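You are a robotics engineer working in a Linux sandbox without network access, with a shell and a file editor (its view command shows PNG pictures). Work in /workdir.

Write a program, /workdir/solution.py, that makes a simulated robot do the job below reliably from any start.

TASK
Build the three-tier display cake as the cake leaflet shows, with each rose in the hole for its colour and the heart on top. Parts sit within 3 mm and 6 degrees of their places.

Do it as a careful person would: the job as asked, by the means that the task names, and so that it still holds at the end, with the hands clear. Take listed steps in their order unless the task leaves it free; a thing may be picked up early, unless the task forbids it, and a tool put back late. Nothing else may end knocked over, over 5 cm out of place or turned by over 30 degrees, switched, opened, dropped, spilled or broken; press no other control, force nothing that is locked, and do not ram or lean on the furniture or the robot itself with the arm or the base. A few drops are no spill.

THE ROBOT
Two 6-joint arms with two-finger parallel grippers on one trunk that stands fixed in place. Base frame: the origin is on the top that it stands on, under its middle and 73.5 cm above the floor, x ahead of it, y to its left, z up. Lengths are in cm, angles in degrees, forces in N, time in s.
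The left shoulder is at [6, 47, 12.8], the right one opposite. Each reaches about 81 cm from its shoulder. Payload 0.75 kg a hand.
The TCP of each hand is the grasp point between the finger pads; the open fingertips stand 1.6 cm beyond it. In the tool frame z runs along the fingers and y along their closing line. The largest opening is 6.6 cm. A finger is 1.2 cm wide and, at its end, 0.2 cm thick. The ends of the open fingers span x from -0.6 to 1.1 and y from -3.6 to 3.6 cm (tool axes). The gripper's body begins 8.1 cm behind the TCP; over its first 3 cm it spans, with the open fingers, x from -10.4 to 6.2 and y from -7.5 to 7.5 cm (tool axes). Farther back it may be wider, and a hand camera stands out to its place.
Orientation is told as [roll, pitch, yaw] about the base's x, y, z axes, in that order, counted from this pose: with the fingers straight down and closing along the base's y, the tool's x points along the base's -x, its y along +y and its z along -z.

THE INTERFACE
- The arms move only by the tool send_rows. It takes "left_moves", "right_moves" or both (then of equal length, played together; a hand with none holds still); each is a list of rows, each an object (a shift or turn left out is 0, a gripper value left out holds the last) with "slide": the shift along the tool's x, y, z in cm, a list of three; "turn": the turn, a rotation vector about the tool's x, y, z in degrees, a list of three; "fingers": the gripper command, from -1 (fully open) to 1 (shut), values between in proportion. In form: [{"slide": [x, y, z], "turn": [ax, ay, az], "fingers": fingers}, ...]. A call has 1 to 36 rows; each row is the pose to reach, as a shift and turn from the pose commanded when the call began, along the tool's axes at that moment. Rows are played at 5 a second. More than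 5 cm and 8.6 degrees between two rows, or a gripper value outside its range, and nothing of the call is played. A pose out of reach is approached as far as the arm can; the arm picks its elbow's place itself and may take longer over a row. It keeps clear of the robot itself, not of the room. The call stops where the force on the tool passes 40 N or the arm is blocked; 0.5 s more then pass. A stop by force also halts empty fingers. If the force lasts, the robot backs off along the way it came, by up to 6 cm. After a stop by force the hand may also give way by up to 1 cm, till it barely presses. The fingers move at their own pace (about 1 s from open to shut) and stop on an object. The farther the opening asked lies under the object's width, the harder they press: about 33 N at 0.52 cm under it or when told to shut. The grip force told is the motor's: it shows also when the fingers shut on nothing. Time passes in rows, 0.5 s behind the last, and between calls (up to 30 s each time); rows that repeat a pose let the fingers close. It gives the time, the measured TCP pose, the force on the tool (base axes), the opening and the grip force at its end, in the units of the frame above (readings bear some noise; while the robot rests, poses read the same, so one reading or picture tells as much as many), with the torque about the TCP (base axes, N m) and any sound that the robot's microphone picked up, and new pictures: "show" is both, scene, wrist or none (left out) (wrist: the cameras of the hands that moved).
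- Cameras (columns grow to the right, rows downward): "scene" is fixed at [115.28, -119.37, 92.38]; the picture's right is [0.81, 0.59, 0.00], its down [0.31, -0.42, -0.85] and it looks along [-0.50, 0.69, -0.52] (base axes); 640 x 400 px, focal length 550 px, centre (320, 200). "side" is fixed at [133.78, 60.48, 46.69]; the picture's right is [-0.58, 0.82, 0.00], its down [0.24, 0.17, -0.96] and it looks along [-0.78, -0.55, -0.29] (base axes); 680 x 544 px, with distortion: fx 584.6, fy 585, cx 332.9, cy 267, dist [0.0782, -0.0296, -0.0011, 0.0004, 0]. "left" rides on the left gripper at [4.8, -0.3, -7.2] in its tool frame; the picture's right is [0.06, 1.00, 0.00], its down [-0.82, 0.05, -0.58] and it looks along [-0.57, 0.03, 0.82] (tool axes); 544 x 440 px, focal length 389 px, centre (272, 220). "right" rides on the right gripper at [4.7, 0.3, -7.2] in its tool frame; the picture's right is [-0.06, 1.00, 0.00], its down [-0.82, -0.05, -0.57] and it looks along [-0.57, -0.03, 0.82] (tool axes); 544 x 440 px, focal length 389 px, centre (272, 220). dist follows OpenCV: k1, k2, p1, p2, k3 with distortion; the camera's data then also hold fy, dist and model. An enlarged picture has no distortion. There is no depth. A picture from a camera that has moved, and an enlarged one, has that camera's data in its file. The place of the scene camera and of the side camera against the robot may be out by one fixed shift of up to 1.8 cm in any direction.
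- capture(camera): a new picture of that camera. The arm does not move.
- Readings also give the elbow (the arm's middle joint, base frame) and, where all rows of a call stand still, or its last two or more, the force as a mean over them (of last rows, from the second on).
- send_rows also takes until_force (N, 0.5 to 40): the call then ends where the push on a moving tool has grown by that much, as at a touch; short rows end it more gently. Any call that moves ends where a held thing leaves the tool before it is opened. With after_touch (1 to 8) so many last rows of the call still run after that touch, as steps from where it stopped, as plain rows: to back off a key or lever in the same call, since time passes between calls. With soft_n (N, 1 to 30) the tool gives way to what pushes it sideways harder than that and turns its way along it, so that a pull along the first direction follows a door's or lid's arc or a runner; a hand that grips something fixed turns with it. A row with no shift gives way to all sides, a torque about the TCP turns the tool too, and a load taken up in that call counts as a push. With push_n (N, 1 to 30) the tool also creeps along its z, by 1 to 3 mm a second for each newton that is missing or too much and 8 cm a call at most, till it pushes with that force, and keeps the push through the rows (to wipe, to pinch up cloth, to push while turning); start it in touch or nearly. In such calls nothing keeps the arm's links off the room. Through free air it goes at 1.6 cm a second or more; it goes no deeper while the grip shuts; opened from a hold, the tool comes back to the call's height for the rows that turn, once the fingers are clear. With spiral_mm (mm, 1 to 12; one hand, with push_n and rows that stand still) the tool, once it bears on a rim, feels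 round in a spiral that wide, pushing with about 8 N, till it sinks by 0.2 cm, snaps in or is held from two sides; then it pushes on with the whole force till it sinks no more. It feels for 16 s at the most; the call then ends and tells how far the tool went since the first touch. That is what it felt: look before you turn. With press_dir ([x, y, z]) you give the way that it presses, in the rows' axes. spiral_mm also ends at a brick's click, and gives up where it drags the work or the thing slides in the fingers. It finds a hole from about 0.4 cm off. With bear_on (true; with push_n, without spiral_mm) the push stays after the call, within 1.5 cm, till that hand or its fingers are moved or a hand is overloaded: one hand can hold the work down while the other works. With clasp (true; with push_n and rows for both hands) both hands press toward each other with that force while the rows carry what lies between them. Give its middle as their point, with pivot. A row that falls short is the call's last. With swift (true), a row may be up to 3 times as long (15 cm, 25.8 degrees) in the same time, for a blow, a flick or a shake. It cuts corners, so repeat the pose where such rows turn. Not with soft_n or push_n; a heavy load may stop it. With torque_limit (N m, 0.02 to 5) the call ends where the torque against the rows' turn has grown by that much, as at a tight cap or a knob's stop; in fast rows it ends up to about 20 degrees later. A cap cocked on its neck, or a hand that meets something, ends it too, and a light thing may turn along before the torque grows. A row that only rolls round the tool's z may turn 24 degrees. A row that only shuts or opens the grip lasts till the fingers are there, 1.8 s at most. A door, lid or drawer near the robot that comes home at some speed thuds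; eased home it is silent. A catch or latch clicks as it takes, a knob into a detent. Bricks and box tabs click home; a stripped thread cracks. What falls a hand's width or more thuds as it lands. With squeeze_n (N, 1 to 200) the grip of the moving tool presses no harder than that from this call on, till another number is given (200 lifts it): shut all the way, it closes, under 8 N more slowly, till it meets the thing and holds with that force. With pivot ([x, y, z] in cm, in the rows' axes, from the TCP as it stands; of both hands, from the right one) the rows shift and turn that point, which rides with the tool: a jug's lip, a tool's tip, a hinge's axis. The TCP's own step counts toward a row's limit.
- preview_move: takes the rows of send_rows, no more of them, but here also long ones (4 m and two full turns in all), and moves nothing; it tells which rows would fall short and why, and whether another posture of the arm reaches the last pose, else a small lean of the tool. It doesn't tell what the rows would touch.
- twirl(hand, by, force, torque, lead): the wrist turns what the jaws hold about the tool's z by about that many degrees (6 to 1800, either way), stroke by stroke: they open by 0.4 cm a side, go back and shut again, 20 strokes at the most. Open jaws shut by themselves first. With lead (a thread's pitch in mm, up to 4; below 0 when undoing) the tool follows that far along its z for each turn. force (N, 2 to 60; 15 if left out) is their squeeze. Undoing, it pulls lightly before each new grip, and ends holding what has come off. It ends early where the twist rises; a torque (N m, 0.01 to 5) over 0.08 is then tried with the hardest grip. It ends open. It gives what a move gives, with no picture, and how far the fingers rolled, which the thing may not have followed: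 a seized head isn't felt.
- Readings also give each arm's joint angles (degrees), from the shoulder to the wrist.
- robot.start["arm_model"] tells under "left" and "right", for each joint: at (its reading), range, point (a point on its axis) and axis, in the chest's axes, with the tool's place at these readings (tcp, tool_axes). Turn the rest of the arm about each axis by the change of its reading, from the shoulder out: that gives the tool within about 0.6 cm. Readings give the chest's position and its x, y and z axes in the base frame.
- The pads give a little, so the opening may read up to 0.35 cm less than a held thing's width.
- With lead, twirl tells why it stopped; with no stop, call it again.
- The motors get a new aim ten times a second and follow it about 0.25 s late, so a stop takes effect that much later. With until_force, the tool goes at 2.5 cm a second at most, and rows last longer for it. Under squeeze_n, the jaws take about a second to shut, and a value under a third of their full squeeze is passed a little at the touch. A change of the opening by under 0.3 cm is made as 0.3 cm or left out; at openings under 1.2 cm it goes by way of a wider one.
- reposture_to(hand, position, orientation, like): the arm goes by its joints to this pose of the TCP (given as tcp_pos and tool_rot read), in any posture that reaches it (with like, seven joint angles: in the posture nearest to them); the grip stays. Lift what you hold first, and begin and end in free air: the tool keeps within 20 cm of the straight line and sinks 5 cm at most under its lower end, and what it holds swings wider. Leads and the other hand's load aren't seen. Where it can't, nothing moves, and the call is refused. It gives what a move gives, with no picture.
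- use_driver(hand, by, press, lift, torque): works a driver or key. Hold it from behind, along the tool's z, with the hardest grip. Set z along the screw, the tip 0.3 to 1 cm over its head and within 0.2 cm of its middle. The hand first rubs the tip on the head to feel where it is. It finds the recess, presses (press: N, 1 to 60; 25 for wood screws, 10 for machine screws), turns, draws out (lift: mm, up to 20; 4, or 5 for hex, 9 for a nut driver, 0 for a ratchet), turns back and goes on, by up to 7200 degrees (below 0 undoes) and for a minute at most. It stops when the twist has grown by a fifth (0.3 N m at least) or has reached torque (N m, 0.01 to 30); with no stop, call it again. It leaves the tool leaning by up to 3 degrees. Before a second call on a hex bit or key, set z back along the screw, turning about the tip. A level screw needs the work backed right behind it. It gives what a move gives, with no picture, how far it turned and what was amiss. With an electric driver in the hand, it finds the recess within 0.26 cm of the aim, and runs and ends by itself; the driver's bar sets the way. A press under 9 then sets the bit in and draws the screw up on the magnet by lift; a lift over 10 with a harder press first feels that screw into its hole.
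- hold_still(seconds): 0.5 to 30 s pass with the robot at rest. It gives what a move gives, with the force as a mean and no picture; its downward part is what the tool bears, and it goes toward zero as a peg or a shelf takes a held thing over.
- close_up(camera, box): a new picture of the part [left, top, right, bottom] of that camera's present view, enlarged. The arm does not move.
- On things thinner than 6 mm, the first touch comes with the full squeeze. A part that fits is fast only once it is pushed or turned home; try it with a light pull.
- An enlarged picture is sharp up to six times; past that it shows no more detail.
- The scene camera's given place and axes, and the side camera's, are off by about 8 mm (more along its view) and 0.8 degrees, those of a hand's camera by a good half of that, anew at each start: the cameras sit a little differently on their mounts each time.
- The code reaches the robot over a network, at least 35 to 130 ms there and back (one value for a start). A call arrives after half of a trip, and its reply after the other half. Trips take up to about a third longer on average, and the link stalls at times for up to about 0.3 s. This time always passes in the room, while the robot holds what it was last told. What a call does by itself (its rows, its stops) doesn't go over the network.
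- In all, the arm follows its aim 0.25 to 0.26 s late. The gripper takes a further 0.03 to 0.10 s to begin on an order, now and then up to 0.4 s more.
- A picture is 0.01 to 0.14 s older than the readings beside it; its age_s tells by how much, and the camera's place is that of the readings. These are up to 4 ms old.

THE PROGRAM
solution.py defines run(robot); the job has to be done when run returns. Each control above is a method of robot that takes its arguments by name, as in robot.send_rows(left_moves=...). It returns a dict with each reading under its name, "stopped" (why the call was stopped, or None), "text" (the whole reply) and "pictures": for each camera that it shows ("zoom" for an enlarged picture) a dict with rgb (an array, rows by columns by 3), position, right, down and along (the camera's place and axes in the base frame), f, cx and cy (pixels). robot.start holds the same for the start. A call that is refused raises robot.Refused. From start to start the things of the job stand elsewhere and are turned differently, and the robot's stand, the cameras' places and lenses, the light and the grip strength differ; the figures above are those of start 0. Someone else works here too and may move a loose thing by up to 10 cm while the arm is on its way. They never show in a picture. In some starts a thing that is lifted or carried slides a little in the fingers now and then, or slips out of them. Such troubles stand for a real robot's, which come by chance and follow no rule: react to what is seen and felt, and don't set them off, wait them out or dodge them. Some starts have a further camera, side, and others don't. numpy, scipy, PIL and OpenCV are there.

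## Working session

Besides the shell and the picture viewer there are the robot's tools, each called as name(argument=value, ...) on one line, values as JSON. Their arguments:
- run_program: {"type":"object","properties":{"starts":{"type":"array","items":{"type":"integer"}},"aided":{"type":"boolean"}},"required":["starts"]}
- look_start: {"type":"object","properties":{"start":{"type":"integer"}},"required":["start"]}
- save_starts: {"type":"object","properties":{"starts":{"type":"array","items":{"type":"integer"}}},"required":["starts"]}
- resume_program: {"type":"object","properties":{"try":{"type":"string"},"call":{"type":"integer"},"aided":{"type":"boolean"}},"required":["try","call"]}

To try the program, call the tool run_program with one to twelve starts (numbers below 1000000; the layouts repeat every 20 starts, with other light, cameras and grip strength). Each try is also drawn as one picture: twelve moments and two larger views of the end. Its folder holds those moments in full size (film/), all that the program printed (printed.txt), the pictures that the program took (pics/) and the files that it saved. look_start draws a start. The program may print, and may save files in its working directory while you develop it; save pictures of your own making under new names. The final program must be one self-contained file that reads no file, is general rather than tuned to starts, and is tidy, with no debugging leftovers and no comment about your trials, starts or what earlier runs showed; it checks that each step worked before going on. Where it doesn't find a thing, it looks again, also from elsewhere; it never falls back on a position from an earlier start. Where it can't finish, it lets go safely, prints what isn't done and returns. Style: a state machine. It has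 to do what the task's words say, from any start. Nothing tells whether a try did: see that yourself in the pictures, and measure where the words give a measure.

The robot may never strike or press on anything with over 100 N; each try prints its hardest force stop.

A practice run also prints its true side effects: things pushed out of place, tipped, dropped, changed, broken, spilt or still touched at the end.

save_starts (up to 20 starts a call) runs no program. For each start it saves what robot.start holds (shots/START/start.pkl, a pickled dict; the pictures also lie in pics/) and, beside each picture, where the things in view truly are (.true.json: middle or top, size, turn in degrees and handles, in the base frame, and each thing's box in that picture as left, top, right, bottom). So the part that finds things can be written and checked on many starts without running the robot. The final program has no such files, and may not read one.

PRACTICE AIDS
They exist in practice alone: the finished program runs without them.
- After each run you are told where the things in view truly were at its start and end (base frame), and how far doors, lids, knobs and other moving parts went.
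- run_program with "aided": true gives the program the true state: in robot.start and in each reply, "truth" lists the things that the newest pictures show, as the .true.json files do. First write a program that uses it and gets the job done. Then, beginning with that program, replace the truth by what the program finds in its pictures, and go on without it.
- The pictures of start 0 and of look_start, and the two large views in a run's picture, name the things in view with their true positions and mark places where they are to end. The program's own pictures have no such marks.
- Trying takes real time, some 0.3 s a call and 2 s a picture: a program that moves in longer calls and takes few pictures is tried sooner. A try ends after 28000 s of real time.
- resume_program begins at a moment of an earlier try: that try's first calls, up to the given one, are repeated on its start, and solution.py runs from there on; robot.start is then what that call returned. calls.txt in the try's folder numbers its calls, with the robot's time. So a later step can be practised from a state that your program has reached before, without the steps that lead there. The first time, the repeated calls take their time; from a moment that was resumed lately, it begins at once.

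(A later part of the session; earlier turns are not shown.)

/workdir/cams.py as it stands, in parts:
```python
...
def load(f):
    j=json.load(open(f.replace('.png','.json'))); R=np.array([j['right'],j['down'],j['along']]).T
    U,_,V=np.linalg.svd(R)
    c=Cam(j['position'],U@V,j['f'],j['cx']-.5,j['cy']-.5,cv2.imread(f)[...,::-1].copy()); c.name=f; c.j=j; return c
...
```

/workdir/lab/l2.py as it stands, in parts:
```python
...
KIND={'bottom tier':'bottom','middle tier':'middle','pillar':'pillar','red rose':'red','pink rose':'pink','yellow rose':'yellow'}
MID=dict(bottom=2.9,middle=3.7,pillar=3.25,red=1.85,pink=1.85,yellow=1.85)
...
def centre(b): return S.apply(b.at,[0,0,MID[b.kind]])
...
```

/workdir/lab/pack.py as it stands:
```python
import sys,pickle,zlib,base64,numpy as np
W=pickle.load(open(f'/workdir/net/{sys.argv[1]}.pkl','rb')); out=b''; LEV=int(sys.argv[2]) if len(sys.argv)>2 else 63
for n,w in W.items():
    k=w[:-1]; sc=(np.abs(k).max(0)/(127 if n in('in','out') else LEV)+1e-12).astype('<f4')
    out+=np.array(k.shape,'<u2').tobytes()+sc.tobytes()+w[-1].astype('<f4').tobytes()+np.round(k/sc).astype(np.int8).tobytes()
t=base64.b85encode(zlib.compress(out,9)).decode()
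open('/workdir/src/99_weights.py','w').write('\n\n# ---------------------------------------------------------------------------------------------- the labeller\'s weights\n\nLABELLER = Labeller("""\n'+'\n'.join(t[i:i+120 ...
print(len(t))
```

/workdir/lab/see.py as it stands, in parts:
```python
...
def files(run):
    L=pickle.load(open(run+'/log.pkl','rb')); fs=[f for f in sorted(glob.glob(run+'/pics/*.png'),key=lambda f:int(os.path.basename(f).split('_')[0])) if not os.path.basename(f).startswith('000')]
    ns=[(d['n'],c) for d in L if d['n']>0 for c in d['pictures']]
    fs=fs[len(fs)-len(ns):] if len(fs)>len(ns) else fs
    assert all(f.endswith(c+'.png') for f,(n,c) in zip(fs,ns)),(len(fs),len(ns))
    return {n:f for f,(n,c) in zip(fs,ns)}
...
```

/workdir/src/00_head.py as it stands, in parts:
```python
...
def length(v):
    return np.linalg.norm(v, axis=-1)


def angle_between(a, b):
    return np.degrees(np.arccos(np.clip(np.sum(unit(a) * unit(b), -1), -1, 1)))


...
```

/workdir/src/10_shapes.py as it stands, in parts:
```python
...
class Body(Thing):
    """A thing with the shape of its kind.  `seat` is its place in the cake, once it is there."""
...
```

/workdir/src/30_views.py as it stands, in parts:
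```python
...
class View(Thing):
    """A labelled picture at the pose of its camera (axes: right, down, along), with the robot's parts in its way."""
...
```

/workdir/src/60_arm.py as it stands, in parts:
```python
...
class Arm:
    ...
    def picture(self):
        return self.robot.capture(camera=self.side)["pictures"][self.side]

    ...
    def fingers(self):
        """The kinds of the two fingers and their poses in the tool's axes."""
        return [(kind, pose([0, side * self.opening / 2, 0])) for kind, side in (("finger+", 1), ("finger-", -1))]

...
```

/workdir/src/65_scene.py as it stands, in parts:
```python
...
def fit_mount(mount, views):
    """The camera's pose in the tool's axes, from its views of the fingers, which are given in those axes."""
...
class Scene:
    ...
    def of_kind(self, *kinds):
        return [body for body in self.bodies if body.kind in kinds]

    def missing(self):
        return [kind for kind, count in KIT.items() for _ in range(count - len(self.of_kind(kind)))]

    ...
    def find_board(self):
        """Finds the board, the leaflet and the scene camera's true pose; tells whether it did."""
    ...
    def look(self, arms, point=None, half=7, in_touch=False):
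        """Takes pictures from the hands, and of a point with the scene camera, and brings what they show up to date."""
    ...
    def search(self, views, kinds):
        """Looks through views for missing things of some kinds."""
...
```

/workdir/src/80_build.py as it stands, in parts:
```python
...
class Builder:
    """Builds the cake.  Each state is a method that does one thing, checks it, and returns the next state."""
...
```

```bash
cd /workdir && (TWO=1 nohup python3 lab/train.py v3 10000 0.004 ta 'd18?:0.6' 'd19?' > /tmp/train.log 2>&1 &); sleep 570; tail -n 20 /tmp/train.log | awk 'NR%3==0'
```

```text
250 loss 0.5300 t 39
1000 loss 0.5144 t 148
1750 loss 0.4775 t 244
2500 loss 0.5153 t 337
3250 loss 0.4811 t 433
4000 loss 0.4832 t 545
```

```bash
cd /workdir/lab && cat > replay.py <<'EOF'
"""replays prepare + first survey of runs with the present code: replay.py run ..."""
from l2 import *
import time,io,contextlib
class Replay:
    Refused=KeyError
    def __init__(s,run):
        s.run=run; s.L=pickle.load(open(run+'/log.pkl','rb')); s.F=files(run); s.pics=[d for d in s.L if d['n']>0 and d['pictures']]; s.i=0
        s.start=dict(s.L[0],pictures={c:dict(p,rgb=np.zeros((400,640,3) if c=='scene' else (440,544,3),np.uint8)) for c,p in s.L[0]['pictures'].items()})
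    def peek(s): return s.pics[s.i]
    def capture(s,**k):
        d=s.pics[s.i]; s.i+=1; (c,p),=d['pictures'].items(); return dict(d,pictures={c:dict(p,rgb=cv2.imread(s.F[d['n']])[...,::-1].copy())})
    close_up=capture
def prepared(run):
    R=Replay(run); b=S.Builder(R)
    def note():
        for a in b.arms: a.note([d for d in R.L if d['n']<=R.peek()['n'] and 'left_tcp_pos' in d][-1])
    for arm in b.arms:
        V=[]
        for _ in range(3): note(); V.append((S.View(arm.picture()),[S.Body(k,at) for k,at in arm.fingers()]))
        arm.mount=S.fit_mount(arm.mount,V[::-1])
    note(); b.scene.find_board(); return R,b,note
def survey(run):
    R,b,note=prepared(run); sc=b.scene; K=pickle.load(open(run+'/looks.pkl','rb')); last=next(k['n'] for k in K+[dict(n=1e9,tag='')] if k['tag']!='survey' or any(x[0]=='pillar' for x in k['bodies'])); V=[]
    for p in S.WHOLE_TABLE: note(); V+=sc.look([],p,17)
    sc.search(V,('bottom','middle'))
    while R.i<len(R.pics) and R.peek()['n']<last:
        note(); n=R.peek()['n']; v,=sc.look([b.arms['right' in R.peek()['pictures']]]); v.n=n; V+=[v]*int(v.fit>.25)
    sc.search(V,S.KIT); return R,b,V
def judge(R,b):
    T=[d['truth'] for d in R.L[:25] if d.get('truth')]; T=max(T,key=len); sc=b.scene; bot=sc.of_kind('bottom')[0]; G=centre(bot)-T[0]['centre']; G[2]=0; out=[]; errs=[]
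    for kind in MID:
        ts=[t for t in T if KIND[t['name']]==kind]; bs=sc.of_kind(kind)
        for t in ts:
            d=[S.length(centre(x)-G-t['centre']) for x in bs]
            if not d or min(d)>1.5: out.append('MISS %s %s tilt %s'%(kind,t['centre'],t['tilt'])); continue
            x=bs[np.argmin(d)]; dt=abs(S.angle_between(x.axis,S.UP)-t['tilt']); errs.append(min(d))
            if min(d)>.4 or dt>12: out.append('%s off %.1f tilt %.0f/%s'%(kind,min(d),S.angle_between(x.axis,S.UP),t['tilt']))
    return 'err %.2f'%np.median(errs),sc.missing(),out
if __name__=='__main__':
    for r in sys.argv[1:]:
        for run in sorted(glob.glob('/workdir/runs/%s*'%r)):
            t=time.process_time(); R,b,V=survey(run); print(run[-12:],*judge(R,b),'t%d'%(time.process_time()-t),flush=True)
EOF
sleep 560; tail -n 1 /tmp/train.log
```

```text
9250 loss 0.3482 t 1201
```

```bash
cd /workdir; while pgrep -f "train.py v3" >/dev/null; do sleep 5; done; tail -n 3 /tmp/train.log; python3 lab/pack.py v3; cd lab; (python3 replay.py 018 > /tmp/r18.log 2>&1 &) ; python3 replay.py 019; sleep 20; cat /tmp/r18.log
```

```text
9500 loss 0.3281 t 1234
9750 loss 0.3269 t 1266
10000 loss 0.3160 t 1299
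441700
019_start120 err 0.07 [] [] t23
019_start121 err 0.04 ['pillar', 'red'] ['MISS pillar [28.5, -26.5, 1.4] tilt 99', 'MISS red [62.3, -50.4, 1.1] tilt 85'] t24
019_start124 err 0.03 ['red'] ['MISS red [30.1, -31.0, 1.8] tilt 0', 'yellow off 0.4 tilt 21/0'] t22
019_start126 err 0.04 [] ['pink off 0.3 tilt 22/0'] t22
019_start127 err 0.10 ['red'] ['MISS red [30.4, -37.9, 1.8] tilt 0'] t22
019_start130 err 0.06 ['red', 'red'] ['MISS red [66.7, -23.7, 3.0] tilt 0', 'MISS red [44.0, 41.1, 1.8] tilt 0'] t21
019_start139 err 0.04 ['red'] ['MISS red [32.7, -37.7, 3.0] tilt 0'] t22
018_start101 err 0.03 ['red'] ['MISS red [62.3, -50.4, 1.1] tilt 85'] t22
018_start103 err 0.05 [] ['pink off 0.5 tilt 35/0'] t20
018_start105 err 0.05 [] ['yellow off 0.4 tilt 25/0'] t25
018_start108 err 0.04 ['pillar', 'pillar'] ['MISS pillar [60.1, -40.1, 4.5] tilt 0', 'MISS pillar [31.6, -24.1, 4.5] tilt 0'] t21
018_start111 err 0.03 ['red'] ['MISS red [30.3, -36.8, 1.8] tilt 0'] t24
018_start113 err 0.04 [] [] t23
018_start114 err 0.04 [] [] t19
018_start115 err 0.16 ['pillar'] ['MISS pillar [33.6, -9.9, 4.5] tilt 0'] t17
```

```bash
cd /workdir && ls && wc -l src/*.py exp/dev.py && cat mk.sh && cat src/00_head.py src/10_shapes.py src/20_kit.py
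```

```text
ba1.pkl
ba1.py
ba2.pkl
ba2.py
ba3.py
ba4.py
cams.py
data
em1.py
em2.py
exp
lab
mk.sh
mont.py
net
pics
runs
shots
solution.py
src
src_old_a
start0
tab.py
tab2.py
unwarp.py
v
   136 src/00_head.py
   227 src/10_shapes.py
    95 src/20_kit.py
    44 src/25_net.py
   238 src/30_views.py
   154 src/40_search.py
   116 src/50_reach.py
    56 src/55_calibration.py
   206 src/60_arm.py
   259 src/65_scene.py
   371 src/70_plan.py
   358 src/80_build.py
  3687 src/99_weights.py
    99 exp/dev.py
  6046 total
#!/bin/bash
# mk.sh final | mk.sh [seated transfers]
cd /workdir
if [ "$1" = final ]; then cat src/*.py > solution.py; else
( cat src/*.py; echo "LIMIT=dict(seated=${1:-99},transfers=${2:-60},trust=${3:-0},noroses=${4:-0},wall=${WALL:-3900}); STATE_NAMES='prepare survey choose approach take lift carry align insert release withdraw recover verify finish nudge watch lower'.split()"; cat exp/dev.py ) > solution.py; fi
python3 -c "import ast;ast.parse(open('solution.py').read())"
"""Builds the three-tier display cake as its leaflet shows.

Lengths are in cm and angles in degrees, unless a name says otherwise.  A pose is a 4 x 4 matrix.
"""
import base64
import collections
import dataclasses
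import functools
import itertools
import zlib

import cv2
import numpy as np
from numpy.lib.stride_tricks import sliding_window_view
from scipy.optimize import linear_sum_assignment
from scipy.spatial import ConvexHull
from scipy.spatial.distance import cdist
from scipy.spatial.transform import Rotation

cv2.setNumThreads(1)
UP = np.array([0.0, 0.0, 1.0])
RANDOM = np.random.default_rng(0)


# ---------------------------------------------------------------------------------------------- poses

def unit(v):
    v = np.asarray(v, float)
    return v / np.maximum(np.linalg.norm(v, axis=-1, keepdims=True), 1e-12)


def length(v):
    return np.linalg.norm(v, axis=-1)


def angle_between(a, b):
    return np.degrees(np.arccos(np.clip(np.sum(unit(a) * unit(b), -1), -1, 1)))


def wrap(angle, period=360.0):
    return (angle + period / 2) % period - period / 2


def bearing(v):
    v = np.asarray(v)
    return np.degrees(np.arctan2(v[..., 1], v[..., 0]))


def heading(angle):
    a = np.radians(angle)
    return np.stack([np.cos(a), np.sin(a), 0 * a], -1)


def spin(axis, angle):
    """Rotation matrices about the x, y or z axis (0, 1, 2)."""
    a = np.radians(angle)
    i, j = (axis + 1) % 3, (axis + 2) % 3
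    m = np.zeros(np.shape(a) + (3, 3))
    m[..., axis, axis] = 1
    m[..., i, i] = m[..., j, j] = np.cos(a)
    m[..., j, i] = np.sin(a)
    m[..., i, j] = -np.sin(a)
    return m


def turn(rotvec):
    return Rotation.from_rotvec(rotvec, degrees=True).as_matrix()


def turn_of(rot):
    return Rotation.from_matrix(rot).as_rotvec(degrees=True)


def turn_onto(a, b):
    """The shortest rotation that takes direction a to direction b."""
    axis = np.cross(unit(a), unit(b))
    if length(axis) < 1e-9:
        axis = np.cross(a, [0.6, 0.8, 0.1])
    return turn(unit(axis) * angle_between(a, b))


def pose(position=(0, 0, 0), rot=np.eye(3)):
    position, rot = np.asarray(position, float), np.asarray(rot, float)
    m = np.zeros(np.broadcast_shapes(position.shape[:-1], rot.shape[:-2]) + (4, 4))
    m[..., :3, :3], m[..., :3, 3], m[..., 3, 3] = rot, position, 1
    return m


def inverse(m):
    rot = np.swapaxes(m[..., :3, :3], -1, -2)
    return pose(-np.einsum("...ij,...j->...i", rot, m[..., :3, 3]), rot)


def apply(m, points):
    """Points (n, 3) or one point, moved by one pose or by each of several."""
    points = np.asarray(points, float)
    if points.ndim == 1:
        return m[..., :3, :3] @ points + m[..., :3, 3]
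    return points @ np.swapaxes(m[..., :3, :3], -1, -2) + m[..., None, :3, 3]


def nudged(m, step, about=None):
    """The pose shifted by step[:3] and turned by step[3:] about a point (base axes)."""
    about = m[:3, 3] if about is None else about
    rot = turn(step[3:])
    return pose(about + step[:3] + rot @ (m[:3, 3] - about), rot @ m[:3, :3])


def gap(a, b, about=None):
    """The step that nudged() needs to take pose a to pose b."""
    about = a[:3, 3] if about is None else about
    move = b @ inverse(a)
    return np.r_[apply(move, about) - about, turn_of(move[:3, :3])]


def raised(m, shift):
    m = np.array(m)
    m[..., :3, 3] += shift
    return m


def spread(shift, angle):
    """The covariance of a step, from the deviations of its shift and its turn (one number or three for each)."""
    return np.diag(np.r_[np.broadcast_to(shift, 3), np.broadcast_to(angle, 3)] ** 2.0)


def lever(arm):
    """Changes a step about one point into the same step about the point that lies `arm` away."""
    m = np.eye(6)
    m[:3, 3:] = np.radians(np.cross(np.eye(3), arm)).T
    return m


def steps_between(a, b):
    """The steps from each of some poses to each of others, about their own origins."""
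    return np.hstack([b[:, :3, 3] - a[:, :3, 3], turn_of(b[:, :3, :3] @ np.swapaxes(a[:, :3, :3], 1, 2))])

# ---------------------------------------------------------------------------------------------- shapes

(OTHER, MAT, RACK, BORE, ICING, TRIM, PLATE, FOOT, KNOB, SOCKET, RED_RING, PINK_RING, YELLOW_RING,
 PILLAR, SPIGOT, CAP, RED, PINK, YELLOW, STEM, HEART, PIN, FINGER, LEAFLET) = range(24)
LABEL_COUNT = 24
NOTHING = -1
LABEL_BLUR = np.array([{RED: 0.07, PINK: 0.07, YELLOW: 0.07, STEM: 0.035, TRIM: 0.05, LEAFLET: 0.1}.get(label, 0.02)
                       for label in range(LABEL_COUNT)])  # how far the true edges may lie from the shapes' edges
CRISP_LABELS = [PILLAR, SPIGOT, CAP, FOOT, KNOB, PIN]  # their edges lie in a picture just where the shapes have them
ROSES = ("red", "pink", "yellow")
SMALL_PARTS = {"pillar": 6, "red": 3, "pink": 3, "yellow": 3, "heart": 1}


class Shape:
    """A rigid thing made of turned profiles and convex blocks whose surfaces carry labels.

    A profile is (x, y, [(z, radius, label of the band up to the next point), ...]); a block is
    (corners, label).  For clearance the thing counts as its blocks and its drums (x, y, z0, z1, radius).
    """

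    def __init__(self, profiles=(), blocks=(), drums=()):
        bands, rims, corners = [], [], []
        for x, y, points in profiles:
            rims += [(x, y, z, r) for z, r, _ in points if r > 0]
            for (z0, r0, label), (z1, r1, _) in zip(points, points[1:]):
                bands.append((x, y, z0, r0, z1 if abs(z1 - z0) > 1e-3 else z0 + 1e-3, r1, label))
        self.bands, self.rims = np.array(bands).reshape(-1, 7), np.array(rims).reshape(-1, 4)
        self.drums = np.array(drums, float).reshape(-1, 5)
        self.blocks, edges = [], []
        for points, label in blocks:
            points = np.array(points, float)
            hull = ConvexHull(points)
            self.blocks.append((np.unique(hull.equations.round(7), axis=0), label))
            corners.append(points)
            for face, neighbours in enumerate(hull.neighbors):
                for k, other in enumerate(neighbours):
                    if other > face and hull.equations[face, :3] @ hull.equations[other, :3] < 0.999:
                        edges.append(points[np.delete(hull.simplices[face], k)])
        self.edges = np.array(edges).reshape(-1, 2, 3)
        circle = heading(np.arange(0, 360, 30))
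        corners += [np.array([x, y, z]) + r * circle for x, y, z, r in self.rims]
        self.corners = np.vstack(corners)
        self.middle = (self.corners.min(0) + self.corners.max(0)) / 2
        self.half = np.ptp(self.corners, axis=0) / 2
        self.radius = length(self.corners - self.middle).max()
        self.labels = sorted({int(b) for b in self.bands[:, 6]} | {label for _, label in self.blocks})

    def cast(self, origin, rays):
        """How far each ray goes till it meets the shape, and the label that it meets."""
        far, label = np.full(len(rays), np.inf), np.full(len(rays), NOTHING)
        if len(self.bands):
            x, y, z0, r0, z1, r1, names = self.bands.T
            slope = (r1 - r0) / (z1 - z0)
            ox, oy, r = origin[0] - x, origin[1] - y, r0 + slope * (origin[2] - z0)
            dx, dy, dz = rays.T[:, :, None]
            a = dx * dx + dy * dy - (slope * dz) ** 2
            b = ox * dx + oy * dy - r * slope * dz
            with np.errstate(invalid="ignore", divide="ignore"):
                root = np.sqrt(b * b - a * (ox * ox + oy * oy - r * r))
                for t in ((-b - root) / a, (-b + root) / a):
                    z = origin[2] + t * dz
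                    t = np.where((t > 0) & ((z - z0) * (z - z1) <= 0), t, np.inf)
                    first, nearest = t.argmin(1), t.min(1)
                    label = np.where(nearest < far, names[first].astype(int), label)
                    far = np.minimum(far, nearest)
        for planes, name in self.blocks:
            rate = rays @ planes[:, :3].T
            t = -(planes[:, :3] @ origin + planes[:, 3]) / np.where(rate == 0, 1e-12, rate)
            enter = np.where(rate < 0, t, -np.inf).max(1)
            hit = (enter > 0) & (enter < np.where(rate >= 0, t, np.inf).min(1)) & (enter < far)
            far, label = np.where(hit, enter, far), np.where(hit, name, label)
        return far, label

    def curves(self, eye, spacing):
        """Points and tangents on all the curves that can be an outline as seen from the eye."""
        points, tangents = [], []
        for x, y, z, r in self.rims:
            count = int(np.clip(2 * np.pi * r / spacing, 10, 72))
            out = heading((np.arange(count) + 0.37) * 360 / count)
            points.append(np.array([x, y, z]) + r * out)
            tangents.append(out[:, [1, 0, 2]] * [-1, 1, 0])
        lines = list(self.edges)
        for x, y, z0, r0, z1, r1, _ in self.bands:
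            to_eye = eye - (x, y, z0)
            cosine = (r0 + (r1 - r0) / (z1 - z0) * to_eye[2]) / max(length(to_eye[:2]), 1e-9)
            if abs(cosine) < 1 and abs(z1 - z0) > 0.01:
                for out in heading(bearing(to_eye) + np.degrees(np.arccos(cosine)) * np.array([1, -1])):
                    lines.append((np.array([x, y, z0]) + r0 * out, np.array([x, y, z1]) + r1 * out))
        for a, b in lines:
            count = int(np.clip(length(b - a) / spacing, 1, 60))
            points.append(a + (b - a) * ((np.arange(count) + 0.5) / count)[:, None])
            tangents.append(np.tile(unit(b - a), (count, 1)))
        return np.vstack(points), np.vstack(tangents)

    def distance(self, points, within):
        """The distance of points from the shape, below 0 inside it.  Beyond `within` it is only a lower bound."""
        result = length(np.maximum(np.abs(points - self.middle) - self.half, 0))
        near = result < within
        points = points[near]
        nearest = np.full(len(points), np.inf)
        for x, y, z0, z1, r in self.drums:
            out = np.hypot(points[:, 0] - x, points[:, 1] - y) - r
            above = np.abs(points[:, 2] - (z0 + z1) / 2) - (z1 - z0) / 2
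            beyond = np.hypot(np.maximum(out, 0), np.maximum(above, 0))
            nearest = np.minimum(nearest, beyond + np.minimum(np.maximum(out, above), 0))
        for planes, _ in self.blocks:
            nearest = np.minimum(nearest, (planes[:, :3] @ points.T + planes[:, 3:]).max(0))
        result[near] = nearest
        return result


def box(xs, ys, zs):
    return list(itertools.product(xs, ys, zs))


def disc(x, y, z, radius, label):
    return x, y, [(z + 0.004, radius, label), (z + 0.004, 0, None)]


def three(radius, first):
    """Three places round a circle."""
    return radius * heading(first + np.array([0, 120, 240]))


class Thing:
    """Something at a pose, which may ride on a bearer.

    `offset` is its pose in the bearer's axes, and `doubt` the covariance of a step (as in nudged) about its middle.
    """

    def __init__(self, at, doubt=None, bearer=None):
        self.bearer, self.doubt = bearer, doubt
        self.at = at

    @property
    def at(self):
        return self.bearer.at @ self.offset if self.bearer else self.offset

    @at.setter
    def at(self, at):
        self.offset = inverse(self.bearer.at) @ at if self.bearer else at

    @property
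    def middle(self):
        return self.at[:3, 3]

    def ride_on(self, bearer):
        at, self.bearer = self.at, bearer
        self.at = at

    def chain(self):
        """The thing itself and all that bears it."""
        return [self] + (self.bearer.chain() if self.bearer else [])


class Body(Thing):
    """A thing with the shape of its kind.  `seat` is its place in the cake, once it is there."""

    def __init__(self, kind, at, doubt=None, bearer=None):
        super().__init__(at, doubt, bearer)
        self.kind, self.shape = kind, SHAPES[kind]
        self.radius, self.labels = self.shape.radius, self.shape.labels
        self.seat, self.failures = None, collections.Counter()

    @property
    def middle(self):
        return apply(self.at, self.shape.middle)

    @property
    def axis(self):
        return self.at[:3, 2]

    def is_held(self):
        return bool(self.bearer and not self.seat)

    def leave_seat(self):
        self.seat = None
        self.ride_on(None)

    def cast(self, origin, rays):
        far, label = np.full(len(rays), np.inf), np.full(len(rays), NOTHING)
        to_middle = self.middle - origin
        near = to_middle @ to_middle - (rays @ to_middle) ** 2 < (1.05 * self.shape.radius) ** 2
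        if near.any():
            at = self.at
            far[near], label[near] = self.shape.cast((origin - at[:3, 3]) @ at[:3, :3], rays[near] @ at[:3, :3])
        return far, label

    def distance(self, points, within=np.inf):
        at = self.at
        return self.shape.distance((points - at[:3, 3]) @ at[:3, :3], within)


class Cloud:
    """Balls (x, y, z, radius) that cover an arm.  Like a body, it can hide things and be in the way."""

    kind, labels = "arm", [FINGER]

    def __init__(self, balls):
        self.centres, self.radii = balls[:, :3], balls[:, 3]
        self.middle = (self.centres.min(0) + self.centres.max(0)) / 2
        self.radius = (length(self.centres - self.middle) + self.radii).max()

    def cast(self, origin, rays):
        far = np.full(len(rays), np.inf)
        for centre, radius in zip(self.centres - origin, self.radii):
            along = rays @ centre
            inside = radius ** 2 - centre @ centre + along ** 2
            hit = (inside > 0) & (along > radius)
            far[hit] = np.minimum(far[hit], along[hit] - np.sqrt(inside[hit]))
        return far, np.where(np.isfinite(far), FINGER, NOTHING)

    def distance(self, points, within=np.inf):
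        flat = points.reshape(-1, 3)
        return (cdist(flat, self.centres) - self.radii).min(1).reshape(points.shape[:-1])


def cast_all(bodies, origin, rays):
    """For each ray the distance, the label and the index of the first body that it meets."""
    far, label, index = np.full(len(rays), np.inf), np.full(len(rays), NOTHING), np.full(len(rays), -1)
    for i, body in enumerate(bodies):
        t, name = body.cast(origin, rays)
        hit = t < far
        far[hit], label[hit], index[hit] = t[hit], name[hit], i
    return far, label, index


# ---------------------------------------------------------------------------------------------- the kit
# Every part has its origin at its lowest point as it stands in the cake, and its z axis upward.

BOARD_TOP = 1.2
RACKS = [  # x, y, half width, half length, top, radius of the bores, their offsets along y
    (-6.5, -27.5, 1.5, 7.8, 3.2, 0.61, (-6, 0, 6)),
    (-0.5, -27.5, 1.5, 7.8, 3.2, 0.61, (-6, 0, 6)),
    (6, -27.5, 1.2, 7.8, 3, 0.37, (-6, 0, 6)),
    (12.5, -27.5, 1.2, 7.8, 3, 0.37, (-6, 0, 6)),
    (7.5, 27.5, 1.2, 7.8, 3, 0.37, (-6, 0, 6)),
    (14, 27.5, 1.4, 1.4, 3.2, 0.37, (0,))]
MAT_X, MAT_Y = (-9.94, 20.72), (-37.2, 37.2)
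TIER_TOP = {"bottom": 5.8, "middle": 5.1, "top": 4.5}
KNOB_TOP = {"middle": 7.3, "top": 6.7}
HOLES = {  # the holes in a tier for each kind of part
    "bottom": {"pillar": three(4.6, 180), "red": three(7.6, 180), "pink": three(7.6, 0)},
    "middle": {"pillar": three(2.9, 180), "yellow": three(4.4, 0)},
    "top": {}}
RINGS = {"pillar": (0.8, SOCKET), "red": (0.78, RED_RING), "pink": (0.78, PINK_RING), "yellow": (0.78, YELLOW_RING)}


def board_shape():
    rim = np.array([-0.7, 0.7])
    blocks = [(box(MAT_X + rim, MAT_Y + rim, (0, BOARD_TOP - 0.01)), OTHER),
              (box(MAT_X, MAT_Y, (BOARD_TOP - 0.01, BOARD_TOP)), MAT)]
    bores = []
    for x, y, wide, long, top, radius, offsets in RACKS:
        blocks.append((box((x - wide, x + wide), (y - long, y + long), (BOARD_TOP, top)), RACK))
        bores += [disc(x, y + offset, top, radius, BORE) for offset in offsets]
    return Shape(bores, blocks)


def leaflet_shape():
    sheet = [(x + d, y, z) for x, z in ((0, 0), (-13.54, 27.01)) for d in (0, -0.3) for y in (-21, 21)]
    return Shape(blocks=[(sheet, LEAFLET), (box((-19.16, 0), (-21, 21), (0, 0.1)), LEAFLET)])


def tier_shape(name, icing, plate, plate_top, ribbon_top, below=None):
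    top, under = TIER_TOP[name], 0.8 if below else 0
    profiles = [(0, 0, [
        (under, 0, PLATE), (under, plate - (0.25 if below else 0), PLATE), (plate_top - 0.1, plate, PLATE),
        (plate_top, plate, PLATE), (plate_top, icing + 0.28, TRIM), (plate_top + 0.3, icing + 0.28, TRIM),
        (plate_top + 0.45, icing + 0.02, TRIM), (ribbon_top, icing + 0.02, ICING), (top - 0.34, icing, ICING),
        (top - 0.1, icing - 0.1, ICING), (top, icing - 0.34, ICING), (top, 0, None)])]
    drums = [(0, 0, under, plate_top + 0.3, plate), (0, 0, plate_top, top, icing)]
    for kind, holes in HOLES[name].items():
        profiles += [disc(x, y, top, *RINGS[kind]) for x, y, _ in holes]
    if below:
        knob = KNOB_TOP[name]
        profiles += [(0, 0, [(top, 0.87, KNOB), (knob, 0.87, KNOB), (knob, 0, None)]), disc(0, 0, knob, 0.32, BORE)]
        profiles += [(x, y, [(0, 0, FOOT), (0, 0.88, FOOT), (under, 0.95, None)]) for x, y, _ in HOLES[below]["pillar"]]
        drums += [(0, 0, top, knob, 0.87)] + [(x, y, 0, under, 0.95) for x, y, _ in HOLES[below]["pillar"]]
    return Shape(profiles, drums=drums)


def pillar_shape():
    return Shape([(0, 0, [
        (0, 0, SPIGOT), (0, 0.42, SPIGOT), (0.32, 0.56, SPIGOT), (1.8, 0.56, PILLAR), (1.8, 0.99, PILLAR),
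        (2.06, 0.99, PILLAR), (2.43, 0.76, PILLAR), (5.26, 0.7, PILLAR), (5.47, 0.99, PILLAR), (5.8, 0.99, PILLAR),
        (5.8, 0.56, CAP), (6.11, 0.56, CAP), (6.5, 0.31, CAP), (6.5, 0, None)])],
        drums=[(0, 0, 0, 6.5, 0.55), (0, 0, 1.8, 5.75, 0.97)])


def rose_shape(colour):
    return Shape([(0, 0, [
        (0, 0, STEM), (0, 0.06, STEM), (0.46, 0.28, STEM), (1.67, 0.28, STEM), (1.67, 0.63, STEM),
        (1.96, 1.04, colour), (2.35, 1.25, colour), (3.05, 1.34, colour), (3.43, 0.95, colour), (3.69, 0.4, colour),
        (3.69, 0, None)])], drums=[(0, 0, 0, 1.7, 0.3), (0, 0, 1.65, 3.7, 0.75), (0, 0, 2.0, 3.35, 1.3)])


def heart_shape():
    lobe = (1.1, 4.98, 0) + 1.14 * heading(np.arange(-25, 151, 25))
    half = [(-0.1, 2.47), (0.1, 2.47), (1.53, 3.73), *lobe[:, :2]]
    pin = [(0, 0, PIN), (0, 0.12, PIN), (0.4, 0.28, PIN), (1.76, 0.28, PIN), (1.76, 0.71, PIN), (2.06, 0.71, PIN),
           (2.68, 0.3, PIN), (2.68, 0, None)]
    halves = [([(x, side * y, z) for y, z in half for x in (-0.31, 0.31)], HEART) for side in (1, -1)]
    return Shape([(0, 0, pin)], halves, [(0, 0, 0, 1.8, 0.3), (0, 0, 1.8, 2.7, 0.7)])


def finger_shape(side):
    """A finger in the tool's axes, as it stands when the gripper is shut."""
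    wedge = box((-0, 0.99), (0, side * 0.16), (1.6,)) + box((-2.23, 2.21), (side * 0.61, side * 2.9), (-4.55,))
    section = (1.76, -4.91, 0) + 1.05 * heading(np.array([-100, -60, -20, 10, 35, 60, 100, 180]))
    return Shape(blocks=[(wedge, FINGER), ([(x, side * y, z) for x, z, _ in section for y in (0.5, 4)], FINGER)])


SHAPES = {
    "board": board_shape(), "leaflet": leaflet_shape(), "pillar": pillar_shape(), "heart": heart_shape(),
    "bottom": tier_shape("bottom", 9.2, 10.55, 0.82, 2.17),
    "middle": tier_shape("middle", 5.8, 6.37, 1, 2.46, below="bottom"),
    "top": tier_shape("top", 3.6, 4.17, 1, 2.47, below="middle"),
    "red": rose_shape(RED), "pink": rose_shape(PINK), "yellow": rose_shape(YELLOW),
    "finger+": finger_shape(1), "finger-": finger_shape(-1),
    "clutter": Shape(blocks=[(box((22, 74), (-52, 52), (0, 9)), OTHER)])}  # where things not yet found may lie
```

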